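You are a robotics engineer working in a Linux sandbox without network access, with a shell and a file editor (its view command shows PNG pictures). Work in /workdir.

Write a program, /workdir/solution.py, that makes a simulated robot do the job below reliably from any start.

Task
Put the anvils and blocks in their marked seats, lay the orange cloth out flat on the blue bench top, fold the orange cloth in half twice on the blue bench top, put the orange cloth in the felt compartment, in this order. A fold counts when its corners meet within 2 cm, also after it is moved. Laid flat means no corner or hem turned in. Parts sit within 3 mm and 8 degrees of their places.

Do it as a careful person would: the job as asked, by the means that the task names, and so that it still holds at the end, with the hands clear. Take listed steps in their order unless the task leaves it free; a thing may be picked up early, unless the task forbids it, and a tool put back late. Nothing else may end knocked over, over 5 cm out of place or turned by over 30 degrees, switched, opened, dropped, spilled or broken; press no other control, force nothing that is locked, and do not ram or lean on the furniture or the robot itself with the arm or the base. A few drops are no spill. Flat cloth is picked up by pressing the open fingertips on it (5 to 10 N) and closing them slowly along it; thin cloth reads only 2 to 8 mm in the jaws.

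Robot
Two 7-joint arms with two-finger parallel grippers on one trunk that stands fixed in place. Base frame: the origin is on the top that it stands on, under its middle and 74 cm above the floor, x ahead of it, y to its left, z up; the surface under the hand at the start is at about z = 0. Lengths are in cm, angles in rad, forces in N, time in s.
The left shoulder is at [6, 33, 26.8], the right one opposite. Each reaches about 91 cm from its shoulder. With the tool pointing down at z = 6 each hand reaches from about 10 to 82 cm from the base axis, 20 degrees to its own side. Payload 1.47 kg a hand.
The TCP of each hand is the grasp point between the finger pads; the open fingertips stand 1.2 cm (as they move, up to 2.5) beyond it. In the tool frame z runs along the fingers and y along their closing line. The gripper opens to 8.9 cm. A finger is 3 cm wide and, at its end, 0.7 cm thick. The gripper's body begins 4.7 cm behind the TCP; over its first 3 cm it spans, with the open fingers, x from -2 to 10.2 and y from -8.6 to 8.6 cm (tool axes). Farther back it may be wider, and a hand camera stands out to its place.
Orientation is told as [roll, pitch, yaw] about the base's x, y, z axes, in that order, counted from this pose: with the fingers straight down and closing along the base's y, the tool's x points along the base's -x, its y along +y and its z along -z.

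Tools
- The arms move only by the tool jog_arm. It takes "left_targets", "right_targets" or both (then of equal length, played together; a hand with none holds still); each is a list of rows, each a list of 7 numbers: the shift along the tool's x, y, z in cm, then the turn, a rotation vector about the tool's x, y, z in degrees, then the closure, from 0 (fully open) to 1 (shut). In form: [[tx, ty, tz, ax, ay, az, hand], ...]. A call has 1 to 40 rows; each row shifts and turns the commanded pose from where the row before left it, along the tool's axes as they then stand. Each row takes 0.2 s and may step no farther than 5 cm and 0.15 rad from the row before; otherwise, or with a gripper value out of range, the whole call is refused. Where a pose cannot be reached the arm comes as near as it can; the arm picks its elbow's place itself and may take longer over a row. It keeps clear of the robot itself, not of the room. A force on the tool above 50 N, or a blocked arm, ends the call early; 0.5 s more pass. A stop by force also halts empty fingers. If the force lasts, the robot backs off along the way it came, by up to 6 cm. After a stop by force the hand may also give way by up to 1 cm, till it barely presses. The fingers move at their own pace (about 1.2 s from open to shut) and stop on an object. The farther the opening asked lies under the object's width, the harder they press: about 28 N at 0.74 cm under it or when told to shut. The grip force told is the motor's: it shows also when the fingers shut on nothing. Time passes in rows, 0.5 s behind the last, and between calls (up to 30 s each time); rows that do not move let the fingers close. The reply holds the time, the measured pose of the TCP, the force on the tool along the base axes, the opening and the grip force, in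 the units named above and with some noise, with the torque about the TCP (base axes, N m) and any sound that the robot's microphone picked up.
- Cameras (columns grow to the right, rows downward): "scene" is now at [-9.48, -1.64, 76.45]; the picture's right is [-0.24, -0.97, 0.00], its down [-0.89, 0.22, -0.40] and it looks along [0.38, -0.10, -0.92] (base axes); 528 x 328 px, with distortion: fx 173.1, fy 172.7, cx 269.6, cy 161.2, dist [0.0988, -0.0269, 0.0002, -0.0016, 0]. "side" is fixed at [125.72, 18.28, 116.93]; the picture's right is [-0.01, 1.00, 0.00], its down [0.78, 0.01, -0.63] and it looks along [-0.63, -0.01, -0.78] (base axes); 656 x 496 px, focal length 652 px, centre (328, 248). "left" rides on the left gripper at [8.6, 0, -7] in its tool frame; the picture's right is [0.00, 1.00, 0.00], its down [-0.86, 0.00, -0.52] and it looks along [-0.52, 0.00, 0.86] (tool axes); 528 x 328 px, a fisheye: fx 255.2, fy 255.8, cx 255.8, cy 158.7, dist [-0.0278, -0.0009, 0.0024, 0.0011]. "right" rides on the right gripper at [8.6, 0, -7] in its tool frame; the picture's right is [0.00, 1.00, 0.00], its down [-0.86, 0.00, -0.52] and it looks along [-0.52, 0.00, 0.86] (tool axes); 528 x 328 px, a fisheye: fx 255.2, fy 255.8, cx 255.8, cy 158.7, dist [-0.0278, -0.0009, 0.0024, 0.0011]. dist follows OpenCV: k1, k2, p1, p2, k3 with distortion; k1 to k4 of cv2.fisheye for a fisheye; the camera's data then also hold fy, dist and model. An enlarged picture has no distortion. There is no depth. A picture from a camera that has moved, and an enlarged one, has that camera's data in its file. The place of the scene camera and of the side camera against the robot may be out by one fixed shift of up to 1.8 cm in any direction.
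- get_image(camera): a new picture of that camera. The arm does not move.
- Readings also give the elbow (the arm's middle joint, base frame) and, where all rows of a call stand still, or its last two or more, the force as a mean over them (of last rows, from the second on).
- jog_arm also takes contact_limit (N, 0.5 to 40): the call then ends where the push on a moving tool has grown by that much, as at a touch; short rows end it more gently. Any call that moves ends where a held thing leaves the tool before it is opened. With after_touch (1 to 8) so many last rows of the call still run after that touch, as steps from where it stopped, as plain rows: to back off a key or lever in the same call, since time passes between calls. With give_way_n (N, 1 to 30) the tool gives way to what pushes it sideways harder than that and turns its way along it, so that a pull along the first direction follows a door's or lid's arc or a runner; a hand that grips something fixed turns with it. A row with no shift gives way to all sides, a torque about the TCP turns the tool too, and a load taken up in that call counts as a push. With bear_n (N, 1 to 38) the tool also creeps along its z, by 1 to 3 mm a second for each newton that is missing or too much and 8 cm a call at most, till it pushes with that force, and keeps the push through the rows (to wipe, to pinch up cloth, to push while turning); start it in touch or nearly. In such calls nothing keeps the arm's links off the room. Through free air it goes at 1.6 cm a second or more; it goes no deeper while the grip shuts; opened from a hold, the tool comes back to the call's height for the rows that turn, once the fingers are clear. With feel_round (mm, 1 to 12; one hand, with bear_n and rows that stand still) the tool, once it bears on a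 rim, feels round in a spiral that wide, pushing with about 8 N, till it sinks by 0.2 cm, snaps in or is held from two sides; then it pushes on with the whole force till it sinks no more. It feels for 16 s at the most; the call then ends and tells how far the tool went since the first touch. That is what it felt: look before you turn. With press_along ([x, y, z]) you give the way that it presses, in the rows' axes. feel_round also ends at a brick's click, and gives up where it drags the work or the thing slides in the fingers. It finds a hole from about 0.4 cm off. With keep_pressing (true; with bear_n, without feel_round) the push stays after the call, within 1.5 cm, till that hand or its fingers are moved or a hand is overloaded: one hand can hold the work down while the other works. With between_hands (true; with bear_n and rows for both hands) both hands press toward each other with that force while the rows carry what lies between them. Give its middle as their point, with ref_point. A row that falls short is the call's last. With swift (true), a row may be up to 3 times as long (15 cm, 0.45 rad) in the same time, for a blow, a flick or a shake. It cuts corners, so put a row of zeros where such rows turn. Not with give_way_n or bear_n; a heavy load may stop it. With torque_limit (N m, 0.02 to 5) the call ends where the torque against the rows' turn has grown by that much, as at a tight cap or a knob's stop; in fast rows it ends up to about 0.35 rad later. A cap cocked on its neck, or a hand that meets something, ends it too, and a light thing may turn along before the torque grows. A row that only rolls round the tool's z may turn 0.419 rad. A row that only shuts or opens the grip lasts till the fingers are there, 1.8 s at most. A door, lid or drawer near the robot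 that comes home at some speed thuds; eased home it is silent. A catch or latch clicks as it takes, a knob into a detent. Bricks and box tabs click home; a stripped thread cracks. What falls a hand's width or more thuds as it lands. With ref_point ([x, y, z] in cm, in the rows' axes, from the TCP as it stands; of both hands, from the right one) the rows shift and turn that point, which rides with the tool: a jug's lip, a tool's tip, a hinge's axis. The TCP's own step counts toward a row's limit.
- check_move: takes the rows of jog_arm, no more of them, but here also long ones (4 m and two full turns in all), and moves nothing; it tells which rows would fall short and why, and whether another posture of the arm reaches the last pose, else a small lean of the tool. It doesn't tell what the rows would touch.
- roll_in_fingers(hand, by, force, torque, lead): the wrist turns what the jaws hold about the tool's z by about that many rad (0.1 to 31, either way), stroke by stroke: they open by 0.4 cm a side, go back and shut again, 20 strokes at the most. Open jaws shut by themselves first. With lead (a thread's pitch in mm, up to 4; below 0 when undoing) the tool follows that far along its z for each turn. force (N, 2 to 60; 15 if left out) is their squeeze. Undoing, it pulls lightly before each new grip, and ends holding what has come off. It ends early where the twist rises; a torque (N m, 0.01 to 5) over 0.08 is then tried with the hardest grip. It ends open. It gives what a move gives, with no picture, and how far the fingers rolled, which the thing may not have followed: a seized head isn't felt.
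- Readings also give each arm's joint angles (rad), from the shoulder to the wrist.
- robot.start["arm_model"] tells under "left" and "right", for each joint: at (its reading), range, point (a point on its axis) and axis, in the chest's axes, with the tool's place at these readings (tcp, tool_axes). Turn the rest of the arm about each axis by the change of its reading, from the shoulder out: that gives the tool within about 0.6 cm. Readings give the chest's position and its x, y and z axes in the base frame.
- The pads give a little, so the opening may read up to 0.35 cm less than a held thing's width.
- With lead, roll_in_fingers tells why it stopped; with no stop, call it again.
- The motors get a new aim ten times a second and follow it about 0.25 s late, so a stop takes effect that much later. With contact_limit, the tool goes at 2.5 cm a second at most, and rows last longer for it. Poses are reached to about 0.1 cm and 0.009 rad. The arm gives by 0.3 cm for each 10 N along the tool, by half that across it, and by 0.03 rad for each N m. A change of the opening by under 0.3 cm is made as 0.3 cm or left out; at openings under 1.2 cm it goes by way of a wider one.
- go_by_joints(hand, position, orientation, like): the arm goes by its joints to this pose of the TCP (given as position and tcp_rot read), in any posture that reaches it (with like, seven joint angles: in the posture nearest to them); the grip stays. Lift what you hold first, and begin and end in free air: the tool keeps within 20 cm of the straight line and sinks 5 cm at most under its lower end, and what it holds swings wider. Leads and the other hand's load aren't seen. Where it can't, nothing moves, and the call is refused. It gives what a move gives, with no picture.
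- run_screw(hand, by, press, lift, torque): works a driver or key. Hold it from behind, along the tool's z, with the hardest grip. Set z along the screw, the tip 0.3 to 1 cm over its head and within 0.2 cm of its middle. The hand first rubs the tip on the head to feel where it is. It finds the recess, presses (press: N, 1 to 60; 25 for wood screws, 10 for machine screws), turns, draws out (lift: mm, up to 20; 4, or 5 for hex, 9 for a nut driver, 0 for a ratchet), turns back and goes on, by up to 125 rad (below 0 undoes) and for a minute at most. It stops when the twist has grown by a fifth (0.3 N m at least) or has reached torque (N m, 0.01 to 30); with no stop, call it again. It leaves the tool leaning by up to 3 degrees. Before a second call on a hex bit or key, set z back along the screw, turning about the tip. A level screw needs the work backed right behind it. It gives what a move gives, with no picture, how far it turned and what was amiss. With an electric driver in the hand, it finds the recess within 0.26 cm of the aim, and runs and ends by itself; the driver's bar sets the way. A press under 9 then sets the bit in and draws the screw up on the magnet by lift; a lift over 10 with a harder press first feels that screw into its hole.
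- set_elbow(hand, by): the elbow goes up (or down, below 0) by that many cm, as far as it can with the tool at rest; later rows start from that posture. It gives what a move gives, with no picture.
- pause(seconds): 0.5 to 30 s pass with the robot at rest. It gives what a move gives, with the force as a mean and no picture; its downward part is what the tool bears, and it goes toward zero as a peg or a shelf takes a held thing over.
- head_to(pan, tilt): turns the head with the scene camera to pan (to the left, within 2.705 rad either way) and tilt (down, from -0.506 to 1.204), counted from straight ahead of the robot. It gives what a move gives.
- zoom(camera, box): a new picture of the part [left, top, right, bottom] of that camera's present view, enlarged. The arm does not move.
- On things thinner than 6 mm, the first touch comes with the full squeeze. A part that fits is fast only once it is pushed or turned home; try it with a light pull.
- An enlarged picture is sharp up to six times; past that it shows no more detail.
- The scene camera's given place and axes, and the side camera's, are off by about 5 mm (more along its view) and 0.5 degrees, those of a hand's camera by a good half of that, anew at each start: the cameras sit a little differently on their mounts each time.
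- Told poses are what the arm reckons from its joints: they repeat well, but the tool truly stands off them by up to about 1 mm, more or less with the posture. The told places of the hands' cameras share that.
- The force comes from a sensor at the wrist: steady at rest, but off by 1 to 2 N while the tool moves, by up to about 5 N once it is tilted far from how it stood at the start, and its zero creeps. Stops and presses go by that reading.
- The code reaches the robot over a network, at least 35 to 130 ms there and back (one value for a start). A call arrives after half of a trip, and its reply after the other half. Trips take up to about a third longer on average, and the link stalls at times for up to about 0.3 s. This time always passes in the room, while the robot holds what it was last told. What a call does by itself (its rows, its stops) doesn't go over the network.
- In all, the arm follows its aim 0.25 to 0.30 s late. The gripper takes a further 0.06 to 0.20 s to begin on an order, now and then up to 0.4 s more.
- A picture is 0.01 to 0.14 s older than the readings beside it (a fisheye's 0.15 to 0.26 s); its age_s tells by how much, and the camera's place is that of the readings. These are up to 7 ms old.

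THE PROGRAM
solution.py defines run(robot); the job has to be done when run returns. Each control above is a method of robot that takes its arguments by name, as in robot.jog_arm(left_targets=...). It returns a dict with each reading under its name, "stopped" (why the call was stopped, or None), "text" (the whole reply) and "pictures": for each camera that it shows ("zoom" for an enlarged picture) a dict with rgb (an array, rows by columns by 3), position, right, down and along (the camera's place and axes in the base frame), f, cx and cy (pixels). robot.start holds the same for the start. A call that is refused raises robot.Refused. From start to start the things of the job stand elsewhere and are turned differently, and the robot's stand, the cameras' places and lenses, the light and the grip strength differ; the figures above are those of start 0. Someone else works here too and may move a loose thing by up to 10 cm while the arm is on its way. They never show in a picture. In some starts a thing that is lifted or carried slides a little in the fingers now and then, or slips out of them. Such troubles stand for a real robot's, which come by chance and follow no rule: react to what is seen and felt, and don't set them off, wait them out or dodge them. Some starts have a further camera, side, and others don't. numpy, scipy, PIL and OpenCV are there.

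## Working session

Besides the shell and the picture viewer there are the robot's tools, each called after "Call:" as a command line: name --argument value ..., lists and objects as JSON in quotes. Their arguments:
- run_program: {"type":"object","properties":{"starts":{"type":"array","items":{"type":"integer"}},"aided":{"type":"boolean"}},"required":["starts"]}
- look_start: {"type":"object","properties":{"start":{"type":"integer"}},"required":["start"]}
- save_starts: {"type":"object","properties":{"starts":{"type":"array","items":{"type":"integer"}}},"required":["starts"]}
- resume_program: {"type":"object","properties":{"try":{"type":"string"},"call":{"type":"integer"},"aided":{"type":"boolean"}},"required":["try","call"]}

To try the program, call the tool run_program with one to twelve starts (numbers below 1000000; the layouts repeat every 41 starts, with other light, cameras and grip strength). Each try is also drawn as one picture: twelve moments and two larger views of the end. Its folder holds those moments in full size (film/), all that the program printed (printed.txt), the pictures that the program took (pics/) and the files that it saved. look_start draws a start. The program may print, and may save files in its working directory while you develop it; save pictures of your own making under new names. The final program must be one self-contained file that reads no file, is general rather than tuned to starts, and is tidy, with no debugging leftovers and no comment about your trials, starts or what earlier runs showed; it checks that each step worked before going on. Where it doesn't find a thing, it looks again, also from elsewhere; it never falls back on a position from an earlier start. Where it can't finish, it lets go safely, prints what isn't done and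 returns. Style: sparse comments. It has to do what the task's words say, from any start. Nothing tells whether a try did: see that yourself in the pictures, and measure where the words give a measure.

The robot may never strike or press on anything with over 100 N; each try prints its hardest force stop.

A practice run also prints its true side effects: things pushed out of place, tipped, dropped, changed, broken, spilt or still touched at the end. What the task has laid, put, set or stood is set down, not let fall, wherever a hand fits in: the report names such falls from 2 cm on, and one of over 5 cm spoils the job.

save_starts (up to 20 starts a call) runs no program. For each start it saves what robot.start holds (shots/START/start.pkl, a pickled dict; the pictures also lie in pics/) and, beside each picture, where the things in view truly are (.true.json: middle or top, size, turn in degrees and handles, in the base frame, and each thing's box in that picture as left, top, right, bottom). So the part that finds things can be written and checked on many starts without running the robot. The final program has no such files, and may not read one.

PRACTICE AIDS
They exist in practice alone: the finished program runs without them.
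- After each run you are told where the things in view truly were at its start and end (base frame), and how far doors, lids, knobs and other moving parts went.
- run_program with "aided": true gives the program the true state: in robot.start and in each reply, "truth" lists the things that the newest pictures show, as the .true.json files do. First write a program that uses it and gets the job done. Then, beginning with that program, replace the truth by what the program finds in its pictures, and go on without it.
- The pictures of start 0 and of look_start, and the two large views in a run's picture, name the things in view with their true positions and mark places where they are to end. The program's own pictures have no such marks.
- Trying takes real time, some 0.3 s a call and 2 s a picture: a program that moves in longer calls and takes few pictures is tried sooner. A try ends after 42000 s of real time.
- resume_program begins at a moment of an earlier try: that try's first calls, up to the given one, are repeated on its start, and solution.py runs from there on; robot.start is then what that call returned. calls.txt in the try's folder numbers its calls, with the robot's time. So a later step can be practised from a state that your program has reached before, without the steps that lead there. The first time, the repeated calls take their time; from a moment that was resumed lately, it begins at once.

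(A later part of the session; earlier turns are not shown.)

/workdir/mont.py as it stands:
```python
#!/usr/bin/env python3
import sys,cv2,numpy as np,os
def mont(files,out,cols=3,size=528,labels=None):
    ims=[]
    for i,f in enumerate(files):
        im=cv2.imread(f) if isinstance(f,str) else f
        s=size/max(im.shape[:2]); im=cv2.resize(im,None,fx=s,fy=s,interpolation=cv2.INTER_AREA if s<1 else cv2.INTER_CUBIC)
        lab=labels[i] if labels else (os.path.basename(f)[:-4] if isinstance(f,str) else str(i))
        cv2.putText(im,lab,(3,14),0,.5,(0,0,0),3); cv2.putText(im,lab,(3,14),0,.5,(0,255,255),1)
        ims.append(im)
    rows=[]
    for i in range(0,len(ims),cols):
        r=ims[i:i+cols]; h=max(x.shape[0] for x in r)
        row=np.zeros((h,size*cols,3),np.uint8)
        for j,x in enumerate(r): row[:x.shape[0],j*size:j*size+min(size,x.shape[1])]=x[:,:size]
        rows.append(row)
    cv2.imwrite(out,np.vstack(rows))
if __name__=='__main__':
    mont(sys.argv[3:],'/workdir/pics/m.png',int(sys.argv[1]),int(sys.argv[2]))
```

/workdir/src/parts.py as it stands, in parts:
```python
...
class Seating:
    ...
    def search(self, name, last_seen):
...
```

Call:
run_program --starts '[170,177,184,227,211,218,225,268,252,259,266,309]' --aided true

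```text
start 170: the program ran to its end; ended at 840 s after 376 calls; force stops 0; side effects: anvil cloth is still touched; picture: runs/046_start170/film.png
truly, at the start (base frame, cm): flat anvil middle [48.7, -9.9, 3.0], turned 65.0 degrees; vee anvil middle [38.0, -16.8, 3.5], turned 45.0 degrees; steel hardness block middle [33.4, -21.4, 2.1], turned 45.0 degrees; brass hardness block middle [42.6, -12.2, 2.1], turned 45.0 degrees; orange cloth middle [61.1, 23.1, 2.3], its own corners [[53.0, 24.2, 3.0], [61.9, 31.8, 2.1], [61.1, 28.2, 5.4], [57.2, 14.4, 0.1]], 22% lying open; blue bench top top [31.8, 15.6, 0.0], turned 45.0 degrees; felt compartment top [25.6, 0.5, 1.8], turned 45.0 degrees; anvil case middle [27.6, -1.5, 2.7], turned 45.0 degrees; anvil case work board middle [30.0, -3.9, 1.7], turned 45.0 degrees
truly, at the end (base frame, cm): flat anvil middle [48.7, -9.9, 3.0], turned 65.0 degrees; vee anvil middle [38.0, -16.8, 3.5], turned 45.0 degrees; steel hardness block middle [33.4, -21.4, 2.1], turned 45.0 degrees; brass hardness block middle [42.6, -12.2, 2.1], turned 45.0 degrees; orange cloth middle [58.7, 19.3, 0.4], its own corners [[67.6, 6.2, 3.4], [66.8, 6.6, 3.4], [41.9, 22.0, 0.1], [42.0, 21.9, 0.1]], 47% lying open; blue bench top top [31.8, 15.6, 0.0], turned 45.0 degrees; felt compartment top [25.6, 0.5, 1.8], turned 45.0 degrees; anvil case work board middle [30.0, -3.9, 1.7], turned 45.0 degrees; anvil case middle [27.6, -1.5, 2.7], turned 45.0 degrees
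the cloth's corners do not meet; trying again

start 177: the program ran to its end; ended at 791 s after 356 calls; force stops 0; side effects: anvil cloth is still touched; picture: runs/046_start177/film.png
truly, at the start (base frame, cm): flat anvil middle [52.7, -8.3, 1.8], turned -35.0 degrees; vee anvil middle [37.6, -21.6, 3.3], turned -105.0 degrees; steel hardness block middle [30.8, -25.4, 1.6], turned -67.0 degrees; brass hardness block middle [44.5, -13.4, 2.1], turned 139.0 degrees; orange cloth middle [53.4, 25.9, 2.2], its own corners [[46.0, 26.8, 1.1], [56.4, 34.9, 1.1], [52.7, 29.6, 6.4], [51.9, 15.5, 0.1]], 24% lying open; blue bench top top [31.8, 15.6, 0.0], turned 45.0 degrees; felt compartment top [25.6, 0.5, 1.8], turned 45.0 degrees; anvil case middle [27.6, -1.5, 2.7], turned 45.0 degrees; anvil case work board middle [30.1, -3.9, 1.7], turned 45.0 degrees
truly, at the end (base frame, cm): flat anvil middle [52.7, -8.3, 1.8], turned -35.0 degrees; vee anvil middle [37.6, -21.6, 3.3], turned -105.0 degrees; steel hardness block middle [30.8, -25.4, 1.6], turned -67.0 degrees; brass hardness block middle [44.5, -13.4, 2.1], turned 139.0 degrees; orange cloth middle [61.4, 19.0, 0.7], its own corners [[50.5, 1.5, 0.1], [49.7, 24.2, 0.1], [71.7, 30.0, 0.1], [62.5, 27.0, 0.1]], 45% lying open; blue bench top top [31.8, 15.6, 0.0], turned 45.0 degrees; felt compartment top [25.6, 0.5, 1.8], turned 45.0 degrees; anvil case work board middle [30.1, -3.9, 1.7], turned 45.0 degrees; anvil case middle [27.6, -1.5, 2.7], turned 45.0 degrees
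the cloth's corners do not meet; trying again
the fingers did not catch the cloth
the fingers did not catch the cloth
the fingers did not catch the cloth
the left hand did not catch the first fold; trying again
the fingers did not catch the cloth; trying again

start 184: the program ran to its end; ended at 785 s after 358 calls; force stops 0; side effects: anvil cloth is still touched; picture: runs/046_start184/film.png
truly, at the start (base frame, cm): flat anvil middle [52.4, -8.6, 1.8], turned 168.0 degrees; vee anvil middle [39.7, -19.1, 3.4], turned -10.0 degrees; steel hardness block middle [35.1, -26.5, 1.6], turned 167.0 degrees; brass hardness block middle [42.6, -12.2, 2.1], turned 45.0 degrees; orange cloth middle [54.9, 24.3, 1.9], its own corners [[48.7, 21.3, 2.5], [54.1, 32.1, 0.1], [56.1, 32.3, 0.5], [52.5, 14.4, 0.1]], 27% lying open; blue bench top top [31.8, 15.6, 0.0], turned 45.0 degrees; felt compartment top [25.6, 0.5, 1.8], turned 45.0 degrees; anvil case middle [27.6, -1.5, 2.7], turned 45.0 degrees; anvil case work board middle [30.1, -3.9, 1.7], turned 45.0 degrees
truly, at the end (base frame, cm): flat anvil middle [52.4, -8.6, 1.8], turned 168.0 degrees; vee anvil middle [39.7, -19.1, 3.4], turned -10.0 degrees; steel hardness block middle [35.1, -26.5, 1.6], turned 167.0 degrees; brass hardness block middle [42.6, -12.2, 2.1], turned 45.0 degrees; orange cloth middle [53.5, 6.4, 33.6], its own corners [[64.0, 7.5, 34.3], [63.1, 7.8, 29.0], [62.6, 6.9, 33.2], [57.1, 10.2, 28.1]], 11% lying open; blue bench top top [31.8, 15.6, 0.0], turned 45.0 degrees; felt compartment top [25.6, 0.5, 1.8], turned 45.0 degrees; anvil case middle [27.6, -1.5, 2.7], turned 45.0 degrees; anvil case work board middle [30.1, -3.9, 1.7], turned 45.0 degrees
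the cloth's corners do not meet; trying again
the fingers did not catch the cloth
the fingers did not catch the cloth
the cloth's corners do not meet; trying again

start 227: the program ran to its end; ended at 761 s after 349 calls; force stops 0; side effects: anvil cloth is still touched; picture: runs/046_start227/film.png
truly, at the start (base frame, cm): flat anvil middle [45.7, -16.2, 1.6], turned 62.0 degrees; vee anvil middle [30.9, -23.8, 3.5], turned 45.0 degrees; steel hardness block middle [26.2, -29.5, 2.1], turned 12.0 degrees; brass hardness block middle [38.8, -20.4, 2.1], turned 39.0 degrees; orange cloth middle [51.7, 15.5, 2.2], its own corners [[44.2, 17.2, 0.4], [56.2, 23.8, 1.3], [50.1, 22.5, 4.5], [49.0, 7.4, 0.1]], 23% lying open; blue bench top top [24.7, 8.5, 0.0], turned 45.0 degrees; felt compartment top [18.6, -6.5, 1.8], turned 45.0 degrees; anvil case middle [20.6, -8.6, 2.7], turned 45.0 degrees; anvil case work board middle [23.0, -11.0, 1.7], turned 45.0 degrees
truly, at the end (base frame, cm): flat anvil middle [45.7, -16.2, 1.6], turned 62.0 degrees; vee anvil middle [30.9, -23.8, 3.5], turned 45.0 degrees; steel hardness block middle [26.2, -29.5, 2.1], turned 12.0 degrees; brass hardness block middle [38.8, -20.4, 2.1], turned 39.0 degrees; orange cloth middle [61.1, 7.9, 0.4], its own corners [[63.0, -2.0, 0.1], [63.3, -1.7, 0.4], [63.0, -1.3, 0.3], [62.8, -1.7, 0.2]], 25% lying open; blue bench top top [24.7, 8.5, 0.0], turned 45.0 degrees; felt compartment top [18.6, -6.5, 1.8], turned 45.0 degrees; anvil case middle [20.6, -8.6, 2.7], turned 45.0 degrees; anvil case work board middle [23.0, -11.0, 1.7], turned 45.0 degrees
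the fingers did not catch the cloth
the fingers did not catch the cloth

start 211: the program ran to its end; ended at 789 s after 357 calls; force stops 0; side effects: anvil cloth is still touched; picture: runs/046_start211/film.png
truly, at the start (base frame, cm): flat anvil middle [48.7, -9.9, 3.0], turned 65.0 degrees; vee anvil middle [38.0, -16.8, 3.5], turned 45.0 degrees; steel hardness block middle [33.4, -21.4, 2.1], turned 45.0 degrees; brass hardness block middle [42.6, -12.2, 2.1], turned 45.0 degrees; orange cloth middle [61.1, 23.1, 2.3], its own corners [[53.0, 24.2, 3.0], [61.9, 31.8, 2.1], [61.1, 28.2, 5.4], [57.2, 14.4, 0.1]], 22% lying open; blue bench top top [31.8, 15.6, 0.0], turned 45.0 degrees; felt compartment top [25.6, 0.5, 1.8], turned 45.0 degrees; anvil case middle [27.6, -1.5, 2.7], turned 45.0 degrees; anvil case work board middle [30.0, -3.9, 1.7], turned 45.0 degrees
truly, at the end (base frame, cm): flat anvil middle [48.7, -9.9, 3.0], turned 65.0 degrees; vee anvil middle [38.0, -16.8, 3.5], turned 45.0 degrees; steel hardness block middle [33.4, -21.4, 2.1], turned 45.0 degrees; brass hardness block middle [42.6, -12.2, 2.1], turned 45.0 degrees; orange cloth middle [56.6, 14.7, 0.8], its own corners [[61.2, 13.3, 0.1], [71.5, 22.9, 0.1], [48.9, 2.8, 0.1], [53.3, 1.1, 0.1]], 39% lying open; blue bench top top [31.8, 15.6, 0.0], turned 45.0 degrees; felt compartment top [25.6, 0.5, 1.8], turned 45.0 degrees; anvil case work board middle [30.0, -3.9, 1.7], turned 45.0 degrees; anvil case middle [27.6, -1.5, 2.7], turned 45.0 degrees
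the fingers did not catch the cloth
the cloth's corners do not meet; trying again
the fingers did not catch the cloth; trying again
the cloth's corners do not meet; trying again

start 218: the program ran to its end; ended at 786 s after 355 calls; force stops 0; side effects: anvil cloth is still touched; picture: runs/046_start218/film.png
truly, at the start (base frame, cm): flat anvil middle [52.7, -8.3, 1.8], turned -35.0 degrees; vee anvil middle [37.6, -21.6, 3.3], turned -105.0 degrees; steel hardness block middle [30.8, -25.4, 1.6], turned -67.0 degrees; brass hardness block middle [44.5, -13.4, 2.1], turned 139.0 degrees; orange cloth middle [53.4, 25.9, 2.2], its own corners [[46.0, 26.8, 1.1], [56.4, 34.9, 1.1], [52.7, 29.6, 6.4], [51.9, 15.5, 0.1]], 24% lying open; blue bench top top [31.8, 15.6, 0.0], turned 45.0 degrees; felt compartment top [25.6, 0.5, 1.8], turned 45.0 degrees; anvil case middle [27.6, -1.5, 2.7], turned 45.0 degrees; anvil case work board middle [30.1, -3.9, 1.7], turned 45.0 degrees
truly, at the end (base frame, cm): flat anvil middle [52.7, -8.3, 1.8], turned -35.0 degrees; vee anvil middle [37.6, -21.6, 3.3], turned -105.0 degrees; steel hardness block middle [30.8, -25.4, 1.6], turned -67.0 degrees; brass hardness block middle [44.5, -13.4, 2.1], turned 139.0 degrees; orange cloth middle [42.2, 30.5, 1.8], its own corners [[50.5, 43.9, 0.6], [47.4, 42.6, 0.1], [44.6, 16.3, 0.4], [34.9, 24.2, 0.1]], 29% lying open; blue bench top top [31.8, 15.6, 0.0], turned 45.0 degrees; felt compartment top [25.6, 0.5, 1.8], turned 45.0 degrees; anvil case middle [27.6, -1.5, 2.7], turned 45.0 degrees; anvil case work board middle [30.1, -3.9, 1.7], turned 45.0 degrees
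the cloth's corners do not meet; trying again
the fingers did not catch the cloth
the fingers did not catch the cloth
the cloth's corners do not meet; trying again

start 225: the program ran to its end; ended at 794 s after 367 calls; force stops 0; side effects: anvil cloth is still touched; picture: runs/046_start225/film.png
truly, at the start (base frame, cm): flat anvil middle [52.4, -8.6, 1.8], turned 168.0 degrees; vee anvil middle [39.7, -19.1, 3.4], turned -10.0 degrees; steel hardness block middle [35.1, -26.5, 1.6], turned 167.0 degrees; brass hardness block middle [42.6, -12.2, 2.1], turned 45.0 degrees; orange cloth middle [54.9, 24.3, 1.9], its own corners [[48.7, 21.3, 2.5], [54.1, 32.1, 0.1], [56.1, 32.3, 0.5], [52.5, 14.4, 0.1]], 27% lying open; blue bench top top [31.8, 15.6, 0.0], turned 45.0 degrees; felt compartment top [25.6, 0.5, 1.8], turned 45.0 degrees; anvil case middle [27.6, -1.5, 2.7], turned 45.0 degrees; anvil case work board middle [30.1, -3.9, 1.7], turned 45.0 degrees
truly, at the end (base frame, cm): flat anvil middle [52.4, -8.6, 1.8], turned 168.0 degrees; vee anvil middle [39.7, -19.1, 3.4], turned -10.0 degrees; steel hardness block middle [35.1, -26.5, 1.6], turned 167.0 degrees; brass hardness block middle [42.6, -12.2, 2.1], turned 45.0 degrees; orange cloth middle [58.9, 19.5, 0.4], its own corners [[66.6, 6.4, 3.6], [67.6, 6.3, 3.1], [42.0, 22.6, 0.4], [42.1, 21.9, 0.3]], 50% lying open; blue bench top top [31.8, 15.6, 0.0], turned 45.0 degrees; felt compartment top [25.6, 0.5, 1.8], turned 45.0 degrees; anvil case work board middle [30.1, -3.9, 1.7], turned 45.0 degrees; anvil case middle [27.6, -1.5, 2.7], turned 45.0 degrees
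the fingers did not catch the cloth
the fingers did not catch the cloth
the cloth's corners do not meet; trying again
the fingers did not catch the cloth; trying again
the fingers did not catch the cloth; trying again
the fingers did not catch the cloth; trying again
the fingers did not catch the cloth; trying again

start 268: the program ran to its end; ended at 782 s after 360 calls; force stops 0; side effects: anvil cloth is still touched; picture: runs/046_start268/film.png
truly, at the start (base frame, cm): flat anvil middle [45.7, -16.2, 1.6], turned 62.0 degrees; vee anvil middle [30.9, -23.8, 3.5], turned 45.0 degrees; steel hardness block middle [26.2, -29.5, 2.1], turned 12.0 degrees; brass hardness block middle [38.8, -20.4, 2.1], turned 39.0 degrees; orange cloth middle [51.7, 15.5, 2.2], its own corners [[44.2, 17.2, 0.4], [56.2, 23.8, 1.3], [50.1, 22.5, 4.5], [49.0, 7.4, 0.1]], 23% lying open; blue bench top top [24.7, 8.5, 0.0], turned 45.0 degrees; felt compartment top [18.6, -6.5, 1.8], turned 45.0 degrees; anvil case middle [20.6, -8.6, 2.7], turned 45.0 degrees; anvil case work board middle [23.0, -11.0, 1.7], turned 45.0 degrees
truly, at the end (base frame, cm): flat anvil middle [45.7, -16.2, 1.6], turned 62.0 degrees; vee anvil middle [30.9, -23.8, 3.5], turned 45.0 degrees; steel hardness block middle [26.2, -29.5, 2.1], turned 12.0 degrees; brass hardness block middle [38.8, -20.4, 2.1], turned 39.0 degrees; orange cloth middle [48.3, 22.7, 0.4], its own corners [[41.5, 6.7, 0.1], [64.4, 27.6, 0.1], [62.9, 29.9, 0.1], [40.8, 9.1, 0.4]], 46% lying open; blue bench top top [24.7, 8.5, 0.0], turned 45.0 degrees; felt compartment top [18.6, -6.5, 1.8], turned 45.0 degrees; anvil case middle [20.6, -8.6, 2.7], turned 45.0 degrees; anvil case work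 board middle [23.0, -11.0, 1.7], turned 45.0 degrees; tension cell work board middle [16.2, -2.5, -31.9], turned 45.0 degrees
the cloth is not inside the felt compartment; trying again

start 252: the program ran to its end; ended at 786 s after 353 calls; force stops 0; side effects: anvil cloth is still touched; picture: runs/046_start252/film.png
truly, at the start (base frame, cm): flat anvil middle [48.7, -9.9, 3.0], turned 65.0 degrees; vee anvil middle [38.0, -16.8, 3.5], turned 45.0 degrees; steel hardness block middle [33.4, -21.4, 2.1], turned 45.0 degrees; brass hardness block middle [42.6, -12.2, 2.1], turned 45.0 degrees; orange cloth middle [61.1, 23.1, 2.3], its own corners [[53.0, 24.2, 3.0], [61.9, 31.8, 2.1], [61.1, 28.2, 5.4], [57.2, 14.4, 0.1]], 22% lying open; blue bench top top [31.8, 15.6, 0.0], turned 45.0 degrees; felt compartment top [25.6, 0.5, 1.8], turned 45.0 degrees; anvil case middle [27.6, -1.5, 2.7], turned 45.0 degrees; anvil case work board middle [30.0, -3.9, 1.7], turned 45.0 degrees
truly, at the end (base frame, cm): flat anvil middle [48.7, -9.9, 3.0], turned 65.0 degrees; vee anvil middle [38.0, -16.8, 3.5], turned 45.0 degrees; steel hardness block middle [33.4, -21.4, 2.1], turned 45.0 degrees; brass hardness block middle [42.6, -12.2, 2.1], turned 45.0 degrees; orange cloth middle [64.9, 5.0, 0.5], its own corners [[67.0, -4.1, 0.8], [67.4, -4.1, 0.8], [67.2, -4.0, 0.7], [66.1, -4.6, 1.0]], 24% lying open; blue bench top top [31.8, 15.6, 0.0], turned 45.0 degrees; felt compartment top [25.6, 0.5, 1.8], turned 45.0 degrees; bridge pillar middle [51.9, 21.2, -16.7], turned 45.0 degrees; fixture dowel middle [48.4, 17.7, -17.9], turned 45.0 degrees; fixture dowel middle [45.2, 14.5, -17.9], turned 45.0 degrees; black thumb nut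 middle [55.6, 24.9, -18.6], turned 45.0 degrees; steel roller middle [41.7, 19.4, -17.4], turned 45.0 degrees; anvil case work board middle [30.0, -3.9, 1.7], turned 45.0 degrees; roller cradle middle [36.3, 14.8, -18.2], turned 45.0 degrees; anvil case middle [27.6, -1.5, 2.7], turned 45.0 degrees; steel roller middle [38.1, 23.0, -17.4], turned 45.0 degrees
the fingers did not catch the cloth
the fingers did not catch the cloth
the fingers did not catch the cloth
the fingers did not catch the cloth

start 259: the program ran to its end; ended at 774 s after 356 calls; force stops 0; side effects: anvil cloth is still touched; picture: runs/046_start259/film.png
truly, at the start (base frame, cm): flat anvil middle [52.7, -8.3, 1.8], turned -35.0 degrees; vee anvil middle [37.6, -21.6, 3.3], turned -105.0 degrees; steel hardness block middle [30.8, -25.4, 1.6], turned -67.0 degrees; brass hardness block middle [44.5, -13.4, 2.1], turned 139.0 degrees; orange cloth middle [53.4, 25.9, 2.2], its own corners [[46.0, 26.8, 1.1], [56.4, 34.9, 1.1], [52.7, 29.6, 6.4], [51.9, 15.5, 0.1]], 24% lying open; blue bench top top [31.8, 15.6, 0.0], turned 45.0 degrees; felt compartment top [25.6, 0.5, 1.8], turned 45.0 degrees; anvil case middle [27.6, -1.5, 2.7], turned 45.0 degrees; anvil case work board middle [30.1, -3.9, 1.7], turned 45.0 degrees
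truly, at the end (base frame, cm): flat anvil middle [52.7, -8.3, 1.8], turned -35.0 degrees; vee anvil middle [37.6, -21.6, 3.3], turned -105.0 degrees; steel hardness block middle [30.8, -25.4, 1.6], turned -67.0 degrees; brass hardness block middle [44.5, -13.4, 2.1], turned 139.0 degrees; orange cloth middle [57.9, 12.0, 26.5], its own corners [[68.9, 23.5, 30.5], [60.8, 9.8, 10.8], [48.5, 2.5, 30.4], [56.6, 3.7, 27.2]], 19% lying open; blue bench top top [31.8, 15.6, 0.0], turned 45.0 degrees; felt compartment top [25.6, 0.5, 1.8], turned 45.0 degrees; anvil case middle [27.6, -1.5, 2.7], turned 45.0 degrees; anvil case work board middle [30.1, -3.9, 1.7], turned 45.0 degrees
the cloth's corners do not meet; trying again
the fingers did not catch the cloth; trying again
the fingers did not catch the cloth; trying again

start 266: the program ran to its end; ended at 791 s after 349 calls; force stops 0; side effects: anvil cloth is still touched; picture: runs/046_start266/film.png
truly, at the start (base frame, cm): flat anvil middle [52.4, -8.6, 1.8], turned 168.0 degrees; vee anvil middle [39.7, -19.1, 3.4], turned -10.0 degrees; steel hardness block middle [35.1, -26.5, 1.6], turned 167.0 degrees; brass hardness block middle [42.6, -12.2, 2.1], turned 45.0 degrees; orange cloth middle [54.9, 24.3, 1.9], its own corners [[48.7, 21.3, 2.5], [54.1, 32.1, 0.1], [56.1, 32.3, 0.5], [52.5, 14.4, 0.1]], 27% lying open; blue bench top top [31.8, 15.6, 0.0], turned 45.0 degrees; felt compartment top [25.6, 0.5, 1.8], turned 45.0 degrees; anvil case middle [27.6, -1.5, 2.7], turned 45.0 degrees; anvil case work board middle [30.1, -3.9, 1.7], turned 45.0 degrees
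truly, at the end (base frame, cm): flat anvil middle [52.4, -8.6, 1.8], turned 168.0 degrees; vee anvil middle [39.7, -19.1, 3.4], turned -10.0 degrees; steel hardness block middle [35.1, -26.5, 1.6], turned 167.0 degrees; brass hardness block middle [42.6, -12.2, 2.1], turned 45.0 degrees; orange cloth middle [53.7, 23.5, 1.6], its own corners [[47.9, 22.8, 7.6], [43.2, 23.3, 0.2], [42.5, 24.0, 0.1], [47.9, 22.2, 7.9]], 26% lying open; blue bench top top [31.8, 15.6, 0.0], turned 45.0 degrees; felt compartment top [25.6, 0.5, 1.8], turned 45.0 degrees; anvil case middle [27.6, -1.5, 2.7], turned 45.0 degrees; anvil case work board middle [30.1, -3.9, 1.7], turned 45.0 degrees
the fingers did not catch the cloth
the fingers did not catch the cloth
the cloth's corners do not meet; trying again
the fingers did not catch the cloth; trying again
the fingers did not catch the cloth; trying again
the fingers did not catch the cloth; trying again
the fingers did not catch the cloth
the fingers did not catch the cloth

start 309: the program ran to its end; ended at 755 s after 350 calls; force stops 0; side effects: anvil cloth is still touched; picture: runs/046_start309/film.png
truly, at the start (base frame, cm): flat anvil middle [45.7, -16.2, 1.6], turned 62.0 degrees; vee anvil middle [30.9, -23.8, 3.5], turned 45.0 degrees; steel hardness block middle [26.2, -29.5, 2.1], turned 12.0 degrees; brass hardness block middle [38.8, -20.4, 2.1], turned 39.0 degrees; orange cloth middle [51.7, 15.5, 2.2], its own corners [[44.2, 17.2, 0.4], [56.2, 23.8, 1.3], [50.1, 22.5, 4.5], [49.0, 7.4, 0.1]], 23% lying open; blue bench top top [24.7, 8.5, 0.0], turned 45.0 degrees; felt compartment top [18.6, -6.5, 1.8], turned 45.0 degrees; anvil case middle [20.6, -8.6, 2.7], turned 45.0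 degrees; anvil case work board middle [23.0, -11.0, 1.7], turned 45.0 degrees
truly, at the end (base frame, cm): flat anvil middle [45.7, -16.2, 1.6], turned 62.0 degrees; vee anvil middle [30.9, -23.8, 3.5], turned 45.0 degrees; steel hardness block middle [26.2, -29.5, 2.1], turned 12.0 degrees; brass hardness block middle [38.8, -20.4, 2.1], turned 39.0 degrees; orange cloth middle [49.5, 22.7, 0.6], its own corners [[41.7, 8.8, 0.5], [43.7, 6.5, 0.1], [65.7, 28.3, 0.1], [63.6, 31.0, 0.7]], 47% lying open; blue bench top top [24.7, 8.5, 0.0], turned 45.0 degrees; felt compartment top [18.6, -6.5, 1.8], turned 45.0 degrees; anvil case middle [20.6, -8.6, 2.7], turned 45.0 degrees; anvil case work board middle [23.0, -11.0, 1.7], turned 45.0 degrees
the fingers did not catch the cloth; trying again
the fingers did not catch the cloth; trying again
```

```bash
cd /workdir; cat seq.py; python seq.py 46
```

```text
"""seq.py run : one line per start with the cloth actions and the share lying open after each"""
import sys,glob,re
for f in sorted(glob.glob(f'runs/{int(sys.argv[1]):03d}_start*/log.txt'),key=lambda f:int(re.search(r'start(\d+)',f)[1])):
    o=[]
    for l in open(f):
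        t=l.split('] ',1)[1]
        if t.startswith('look'):
            m=re.search(r'#(\d+) (\d+)',t); o.append(f'{int(m[2])//10}')
        elif t.startswith('draw out'): o.append('D')
        elif t.startswith('spread'): o.append('S')
        elif t.startswith('ACT'): o.append(t.split()[1])
        elif t.startswith('TROUBLE'): o.append('!'+''.join(w[0] for w in t.split()[2:]))
        elif t.startswith(('FOLDED','STOWED')): o.append(t[0]+'='+t.split()[-1].strip(')'))
        elif 'out of reach' in t and not t.startswith('CRASH'): o.append('short')
        elif t.startswith('CRASH') and 'OutOfTime' not in t: o.append('CRASH')
    print(re.search(r'start(\d+)',f)[1]+':',' '.join(o))
170: 21 D 33 R+ 87 He 92 f1 49 F=0.62 f2 49 F=0.52 25 F=1.39 st 25 F=1.45 i 24 F=1.18 S=1.18 DONE 26 D 60 R+e 46 R- 86 He 92 i i 92 He 95 f1 i !ccdnm 47 R- 47 R+ 55 R- 92 i 93 He 96 i 96 f1 46 F=0.54 f2 47 F=0.57
177: 22 D 24 D 53 R+ 94 f1 49 F=1.02 f2 49 F=0.83 i !ccdnm 23 D 38 R+ 49 R- 71 R+ 92 i 93 He 89 He 89 He 91 i 93 He 96 f1 50 F=0.86 f2 50 F=0.91 !lhdnctff 49 D !fdnctc 49 D 46 R-
184: 25 D 27 R+ 61 R- 93 i i 95 He 97 f1 49 F=0.37 f2 49 F=0.37 i !ccdnm 24 D 43 R- 25 R- 23 R+ 63 R- 92 He 84 He 93 He 96 f1 48 F=1.0 f2 49 F=1.03 i !ccdnm 24 D
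211: 21 D 30 R+ 87 H- 90 He 95 f1 48 F=0.86 f2 48 F=0.96 i !ccdnm 26 D 24 D 36 D 40 R+ !fdnctc 41 R+ 49 D 37 R- 74 H- 91 He 86 He 89 He 96 f1 i i !ccdnm 44 R- 37 R+
218: 22 D 36 R- 90 He 88 H- 86 He 85 He 95 i 96 f1 48 F=1.24 f2 49 F=1.23 i !ccdnm 25 D 35 R- 90 He 96 f1 49 F=0.66 f2 49 F=0.75 23 F=1.85 st 24 F=1.91 i i !ccdnm 26 D 25 R+
225: 25 D 33 R+ 38 R+ 93 i 93 f1 48 F=0.3 f2 48 F=0.24 i !ccdnm 25 D !fdnctc 24 D 32 R- 40 R+ !fdnctc 41 R+ !fdnctc 43 D 35 R- 36 R+ 67 R+ 75 He !fdnctc 72 R- 86 He 91 i i 96 He 96 f1 49 F=0.87 f2 49 F=0.95
227: 22 D 39 R- 49 R+ 59 R- 81 He 94 f1 re 46 F=1.21 f2 47 F=1.22 24 F=1.86 st 24 F=1.36 i 24 F=1.54 S=1.54 DONE 26 D 43 R+ 55 R+e 76 He 92 He 96 f1 49 F=0.41 f2 49 F=0.42 i 23 F=0.82 st
252: 21 D 32 R+ 81 He 88 He 96 f1 49 F=0.17 f2 49 F=0.3 49 F=0.24 25 F=1.92 st 25 F=1.99 i 25 F=1.85 S=1.85 DONE 26 D 37 R+ 43 R- 73 R+ 89 He 96 f1 49 F=0.99 f2 49 F=0.88 24 F=1.22 st 24 F=1.09
259: 22 D 33 R+ 29 D 36 D 32 R+ 39 D 20 D 36 R- 67 R+ 89 i i 92 H- 87 He 90 i 90 He 91 i 93 He 93 i 97 f1 49 F=1.99 f2 49 F=2.09 i !ccdnm 25 D 43 R+ !fdnctc 44 R+ 28 R- !fdnctc 30 R+
266: 25 D 37 R- 72 R+ 95 f1 48 F=0.66 f2 49 F=0.7 i !ccdnm 23 D !fdnctc 24 D !fdnctc 24 D 25 D 29 R+ !fdnctc 30 D 38 R+ 73 R- 73 R+ 89 He 85 He 94 f1 49 F=0.93 f2 49 F=0.9
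268: 22 D 44 R- 45 R+e 81 He 75 H- 95 f1 49 F=1.77 f2 49 F=1.66 25 F=0.66 st 25 F=0.66 i 25 F=1.04 S=1.04 !cinitfc 26 D 47 R- 49 R+e 67 R- 84 He 79 H- 93 i 95 He 93 93 He 91 i 91 He 91 He 95 f1
309: 22 D 33 D 38 R- 40 R+ 83 He 82 H- 88 He 86 He 73 R- 80 He 96 f1 49 F=0.54 f2 49 F=0.54 i 24 F=1.76 st 25 F=1.51 i 24 F=1.45 S=1.45 DONE 26 D 47 R+ 45 R- !fdnctc 46 R- 88 He !fdnctc 85 He 96 f1
```

```bash
cd /workdir; cat > t29.py <<'EOF'
"""t29.py run : fold-2 summary per attempt"""
import sys,glob,re,ast
import numpy as np
np.set_printoptions(precision=1,suppress=True,linewidth=200)
for f in sorted(glob.glob(f'runs/{int(sys.argv[1]):03d}_start*/log.txt'),key=lambda f:int(re.search(r'start(\d+)',f)[1])):
    L=[l.split('] ',1)[1].strip() for l in open(f)]
    s=re.search(r'start(\d+)',f)[1]
    V=[l for l in L if l.startswith('V:')]
    for i,l in enumerate(L):
        if l=='ACT: f2':
            o=[s,V[0][3:] if V else '']
            for t in L[i+1:]:
                if t.startswith('ACT') and not t.startswith('ACT: i') or t.startswith('TROUBLE'): break
                if t.startswith('clasped'): o.append('c'+t.split()[1])
                if t.startswith('pinched'): o.append('p'+t.split()[1])
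                if t.startswith('peek'):
                    m=re.match(r'peek: #(\d+) (\[[\d., ]+\])?',t); o.append('#'+m[1]+(m[2] or ''))
                if t.startswith('front'):
                    m=re.search(r'#(\d+) .*SPREAD (\S+) \(.ERR., ([\d.]+)\) \((\[\[.*\]\])',t)
                    if m:
                        c=np.array(ast.literal_eval(m[4])); o.append(f'\n     front#{m[1]} seen {m[2]} true {m[3]} '+str((c-[*c.mean(0)[:2],0]).round(1).tolist()))
            print(' '.join(o))
EOF
python t29.py 46
```

```text
170 {'odd': 0, 'apex': 12.5} c0.21 #22 p[0.23] #24[0.23, 0.21] #26[0.23, 0.21] #28[0.23, 0.21] #30 #31 
     front#32 seen 0.00 true 1.39 [[-0.2, 0.5, 0.1], [0.1, -0.7, 0.2], [-0.1, -0.3, 0.1], [0.1, 0.5, 1.0]]
170 {'odd': 0, 'apex': 12.5} c0.21 #95
177 {'odd': 1, 'apex': 11.3} c0.21 #22 p[0.21] #24[0.21, 0.21] #26[0.21, 0.21] #28[0.24, 0.24] #30 #31 
     front#32 seen 2.87 true 2.83 [[-0.2, -1.5, 0.5], [-0.3, 0.0, 0.3], [-0.6, 0.3, 0.2], [1.1, 1.0, 0.8]] 
     front#33 seen 4.94 true 3.08 [[-0.3, -1.5, 0.2], [-0.3, 0.0, 0.3], [-0.5, 0.2, 0.2], [1.1, 1.2, 0.5]]
177 {'odd': 1, 'apex': 11.3} c0.21 #72 p[0.0] p[0.0] p[0.0]
184 {'odd': 0, 'apex': 12.5} c0.19 #26 p[0.19] #28[0.19, 0.19] #30[0.19, 0.19] #32[0.26, 0.19] #34 #35 
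     front#36 seen 4.35 true 4.52 [[0.8, 1.8, 0.1], [0.8, 2.0, 0.2], [-1.2, -2.1, 0.3], [-0.5, -1.7, 1.1]] 
     front#37 seen 5.74 true 4.49 [[0.8, 1.8, 0.1], [0.8, 2.0, 0.2], [-1.2, -2.0, 0.1], [-0.5, -1.7, 0.3]]
184 {'odd': 0, 'apex': 12.5} c0.26 #74 p[0.0] p[0.0] p[0.26] #78[0.26, 0.26] #80[0.26, 0.26] #82[0.26, 0.26] #84 #85 
     front#86 seen 5.19 true 2.25 [[-0.9, -0.0, 1.1], [-0.2, -1.2, 0.6], [0.5, 0.8, 0.1], [0.5, 0.5, 0.1]] 
     front#87 seen 6.56 true 2.12 [[-0.9, 0.2, 0.2], [-0.1, -1.3, 0.4], [0.6, 0.7, 0.1], [0.5, 0.5, 0.1]]
211 {'odd': 0, 'apex': 12.5} c0.23 #25 p[0.0] p[0.21] #28[0.21, 0.21] #30[0.21, 0.21] #32[0.21, 0.21] #34 #35 
     front#36 seen 0.63 true 2.39 [[-0.1, 1.2, 0.6], [-0.1, 0.8, 0.1], [0.2, -0.7, 0.1], [-0.1, -1.1, 0.1]] 
     front#37 seen 0.60 true 2.44 [[-0.1, 1.2, 0.5], [-0.1, 0.8, 0.1], [0.3, -0.8, 0.1], [-0.1, -1.2, 0.1]]
218 {'odd': 1, 'apex': 11.3} c0.21 #32 p[0.21] #34[0.21, 0.21] #36[0.21, 0.21] #38[0.21, 0.23] #40 #41 
     front#42 seen 5.45 true 2.9 [[-0.5, 1.2, 0.8], [0.0, 1.0, 0.1], [0.4, -0.7, 1.1], [0.0, -1.6, 0.3]] 
     front#43 seen 5.60 true 2.86 [[-0.4, 1.2, 0.6], [0.1, 1.0, 0.1], [0.3, -0.7, 0.6], [0.0, -1.6, 0.3]]
218 {'odd': 1, 'apex': 11.3} c0.21 #65 p[0.0] p[0.0] p[0.23] #69[0.23, 0.21] #71[0.23, 0.21] #73[0.29, 0.21] #75 #76 
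     front#77 seen 1.84 true 1.85 [[-0.4, 0.4, 0.7], [0.2, -1.2, 0.3], [0.1, 0.6, 0.1], [0.1, 0.2, 0.1]]
225 {'odd': 1, 'apex': 11.3} c0.21 #23 p[0.0] p[0.0] p[0.21] #27[0.21, 0.21] #29[0.21, 0.21] #31[0.21, 0.21] #33 #34 
     front#35 seen 0.00 true 5.25 [[-0.2, -1.6, 0.4], [0.2, -2.7, 0.6], [0.2, 2.5, 0.2], [-0.2, 1.8, 0.1]] 
     front#36 seen 0.00 true 5.53 [[-0.4, -1.3, 0.6], [0.2, -3.0, 0.4], [0.3, 2.5, 0.1], [-0.1, 1.8, 0.1]]
225 {'odd': 1, 'apex': 11.3} c0.21 #81 p[0.0]
227 {'odd': 0, 'apex': 12.5} c0.19 #32 p[0.19] #34[0.19, 0.19] #36[0.19, 0.19] #38[0.19, 0.19] #40 #41 
     front#42 seen 6.07 true 1.86 [[-0.0, 1.0, 0.1], [0.7, -0.4, 0.8], [-0.3, -0.9, 0.2], [-0.3, 0.2, 0.1]]
227 {'odd': 0, 'apex': 12.5} c0.19 #80 p[0.0] p[0.0] p[0.19] #84[0.19, 0.19] #86[0.19, 0.19] #88[0.19, 0.19] #90 #91 
     front#92 seen 3.32 true 2.09 [[-0.2, 1.0, 0.1], [-0.0, -0.6, 0.9], [0.2, -1.1, 0.3], [0.1, 0.8, 0.2]] 
     front#93 seen 3.57 true 0.82 [[-0.3, 0.2, 0.1], [0.1, -0.1, 0.4], [0.3, -0.3, 0.3], [-0.0, 0.1, 0.2]]
252 {'odd': 1, 'apex': 11.3} c0.20 #26 p[0.08] p[0.0] p[0.2] #30[0.2, 0.2] #32[0.2, 0.2] #34[0.2, 0.2] #36 #37 
     front#38 seen 4.00 true 1.92 [[-0.6, 0.8, 0.2], [-0.5, 0.7, 0.1], [0.4, -0.7, 0.8], [0.7, -0.7, 0.4]]
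252 {'odd': 1, 'apex': 11.3} c0.20 #76 p[0.0] p[0.04] p[0.23] #80[0.23, 0.2] #82[0.2, 0.2] #84[0.2, 0.2] #86 #87 
     front#88 seen 3.66 true 1.22 [[0.4, -0.4, 0.3], [-0.1, 0.0, 0.2], [-0.4, 0.5, 0.1], [0.1, -0.1, 1.0]]
259 {'odd': 0, 'apex': 12.5} c0.20 #56 p[0.2] #58[0.2, 0.2] #60[0.2, 0.2] #62[0.24, 0.24] #64 #65 
     front#66 seen 3.07 true 2.55 [[-0.4, -0.0, 0.3], [-0.1, 0.4, 0.1], [-0.4, 0.8, 0.2], [1.0, -1.1, 1.0]] 
     front#67 seen 2.64 true 2.51 [[-0.4, 0.0, 0.2], [-0.0, 0.4, 0.1], [-0.5, 0.7, 0.2], [0.9, -1.2, 0.8]]
266 {'odd': 0, 'apex': 12.5} c0.20 #22 p[0.0] p[0.0] p[0.27] #26[0.27, 0.2] #28[0.27, 0.2] #30[0.27, 0.2] #32 #33 
     front#34 seen 2.31 true 2.26 [[-0.5, -0.6, 0.1], [0.4, 0.9, 0.8], [0.7, 0.8, 0.2], [-0.5, -1.1, 0.4]] 
     front#35 seen 2.96 true 3.05 [[-0.6, -1.0, 0.1], [0.5, 1.2, 0.5], [0.8, 1.2, 0.1], [-0.6, -1.5, 0.4]]
266 {'odd': 0, 'apex': 12.5} c0.20 #75 p[0.0] p[0.0] p[0.2] #79[0.2, 0.2]
268 {'odd': 0, 'apex': 12.5} c0.20 #28 p[0.16] #30[0.16, 0.2] #32[0.16, 0.2] #34[0.16, 0.2] #36 #37 
     front#38 seen 0.93 true 0.66 [[-0.3, -0.2, 0.1], [0.3, 0.1, 0.3], [0.1, 0.1, 0.2], [-0.2, 0.0, 0.1]]
309 {'odd': 0, 'apex': 12.5} c0.20 #43 p[0.17] #45[0.17, 0.2] #47[0.17, 0.23] #49[0.17, 0.23] #51 #52 
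     front#53 seen 5.39 true 2.27 [[-0.9, -0.8, 0.1], [0.6, 0.8, 0.5], [0.3, 0.8, 0.1], [0.1, -0.8, 1.8]] 
     front#54 seen 1.70 true 1.76 [[-0.5, -0.5, 0.1], [0.8, 0.3, 0.2], [0.5, 0.3, 0.1], [-0.7, -0.2, 0.8]]
```

```bash
cd /workdir; cat helds.py; cat dev.py | head -60; cat t18.py
```

```text
"""helds.py run cols size s:n,n,n ..."""
from dev import *
import cv2
run,cols,size=map(int,sys.argv[1:4]); ims=[]
for a in sys.argv[4:]:
    s,ns=a.split(':')
    for n in ns.split(','):
        f=glob.glob(f'runs/{run:03d}_start{s}/d{int(n):03d}_*.pkl')
        im=cv2.resize(pickle.load(open(f[0],'rb'))['view']['rgb'][...,::-1],(size,size),interpolation=cv2.INTER_AREA) if f else np.zeros((size,size,3),np.uint8)
        cv2.putText(im,f'{s}#{n}',(2,12),0,.45,(0,255,255),1); ims.append(im)
ims+=[np.zeros_like(ims[0])]*(-len(ims)%cols)
cv2.imwrite('pics/m.png',np.vstack([np.hstack(ims[i:i+cols]) for i in range(0,len(ims),cols)]))
import pickle,glob,sys,time,numpy as np
np.set_printoptions(precision=3,suppress=True,linewidth=200)
from mont import mont
def load_src(g,*names):
    for n in names: exec(compile(open(f'/workdir/src/{n}.py').read(),f'/workdir/src/{n}.py','exec'),g)
def data(s,run='006'):
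    d=pickle.load(open(f'/workdir/runs/{run}_start{s}/data.pkl','rb'))
    d['T']={t['name']:t for t in d['truth']}
    return d
S=[0,1,2,3,4,7,9,11,12,13,15,22]
DEVSRC='''
def mkview(l,mount=Pose()):
    return View(l['pic'],mount,[x.placed(Pose(*l['tool'])) for x in gripper_solids(l.get('width',8.9))])
def draw(view,items,up=1,crop=None):
    im=cv2.resize(view.rgb[...,::-1],None,fx=up,fy=up,interpolation=cv2.INTER_CUBIC)
    for shape,pose in items:
        p=view.project(pose(shape.outline(pose.inv()(view.pose.p))[0])) if hasattr(shape,'outline') else view.project(pose(shape))
        for q in (p+.5)*up-.5:
            if np.all(np.abs(q)<1e4): cv2.circle(im,tuple(np.round(q*8).astype(int).tolist()),6,(0,0,255),-1,cv2.LINE_AA,3)
    if crop is not None:
        c=view.project(crop[0])*up; r=crop[1]*view.f[0]/norm(crop[0]-view.pose.p)*up
        im=cv2.getRectSubPix(im,(int(2*r),int(2*r)),tuple(map(float,c)))
    return im
'''
DEVSRC+='''
def unplain(x):
    if isinstance(x,dict):
        if x.get('kind')=='pose': return Pose(x['p'],x['R'])
        if x.get('kind')=='view':
            v=View.__new__(View); v.rgb=x['rgb']; v.tone=None; v.told=unplain(x['told']); v.pose=unplain(x['pose']); v.f=x['f']; v.centre=x['centre']; v.lens=x['lens']
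            v.size=np.array(v.rgb.shape[1::-1]); v.fingers=[Solid(h,unplain(p),r) for h,p,r in x['fingers']]; return v
        return {k:unplain(v) for k,v in x.items()}
    if isinstance(x,list): return [unplain(v) for v in x]
    return x
def kept(run,s,n):
    f=glob.glob(f'/workdir/runs/{run:03d}_start{s}/d{n:03d}_*.pkl' if isinstance(n,int) else f'/workdir/runs/{run:03d}_start{s}/d*_{n}.pkl')
    return unplain(pickle.load(open(f[0],'rb'))) if isinstance(n,int) else [unplain(pickle.load(open(g,'rb'))) for g in sorted(f)]
'''
from dev import *
load_src(globals(),"base","shapes","vision","survey","cloth"); exec(DEVSRC)
load_src(globals(),'spread','fold')
def debug(*a): pass
ims=[];rows=[]
for g in sorted(sum([glob.glob(f'runs/{int(r):03d}_start*/d*_front.pkl') for r in sys.argv[1].split(',')],[])):
    run,s,n=int(g[5:8]),int(g.split('start')[1].split('/')[0]),int(g.split('/d')[-1][:3])
    d=kept(run,s,n); v=d['view']; T=np.array([t for t in d['truth'] if t['name']=='orange cloth'][0]['own_corners'])
    T=T[norm(T-d['corner'])<9]
    if len(sys.argv)>2 and str(len(T)) not in sys.argv[2]: continue
    t0=time.time(); DBG={}
    P=layer_corners(v,d['corner'],d['inward'],CASE.placed(d['case']))[:len(T) or 2]; DBG['sc']=np.arange(9)/100
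    T=T if len(T) else d['corner'][None]
    err=norm(T[:,None]-T).max(); est=norm(P[:,None]-P).max() if len(P) else -1
    TP=v.on_level(v.project(T),d['corner'][2]+.3); app=norm(TP[:,None]-TP).max()
    rows.append((err,app,est,len(P),len(T),s,n))
    im=v.rgb[::-1,::-1,::-1].copy()
    for q in v.project(T): cv2.circle(im,tuple(np.int32(527-q).tolist()),4,(255,255,255),-1)
    for q,sc in zip(v.project(P),DBG['sc']):
        cv2.circle(im,tuple(np.int32(527-q).tolist()),10,(0,255,0),2); cv2.putText(im,'%d'%(sc*100),tuple(np.int32(527-q+[-10,32]).tolist()),0,.7,(0,255,0),2)
    im=cv2.resize(im[64:464,14:514],(300,240),interpolation=cv2.INTER_AREA)
    cv2.putText(im,f'{s}#{n} true {err:.2f} est {est:.2f}',(1,12),0,.45,(0,0,0),1)
    if len(sys.argv)>3: im=np.vstack([im,cv2.resize(np.uint8(np.clip(DBG['edge'],0,1)*255),(300,300))[...,None].repeat(3,2)])
    ims.append(im)
print(time.time()-t0)
print('; '.join('%.2f %.2f %.2f %d/%d %d#%d'%r for r in sorted(rows)))
ims+=[np.zeros_like(ims[0])]*(-len(ims)%6)
cv2.imwrite('pics/m.png',np.vstack([np.hstack(ims[i:i+6]) for i in range(0,len(ims),6)]))
```

```bash
cd /workdir; python helds.py 46 5 330 170:32 177:32 184:36,86 211:36 218:42,77 225:35 227:42,92,93 252:38,88 259:66 266:34 268:38 309:53,54
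```

```text
(no output)
```

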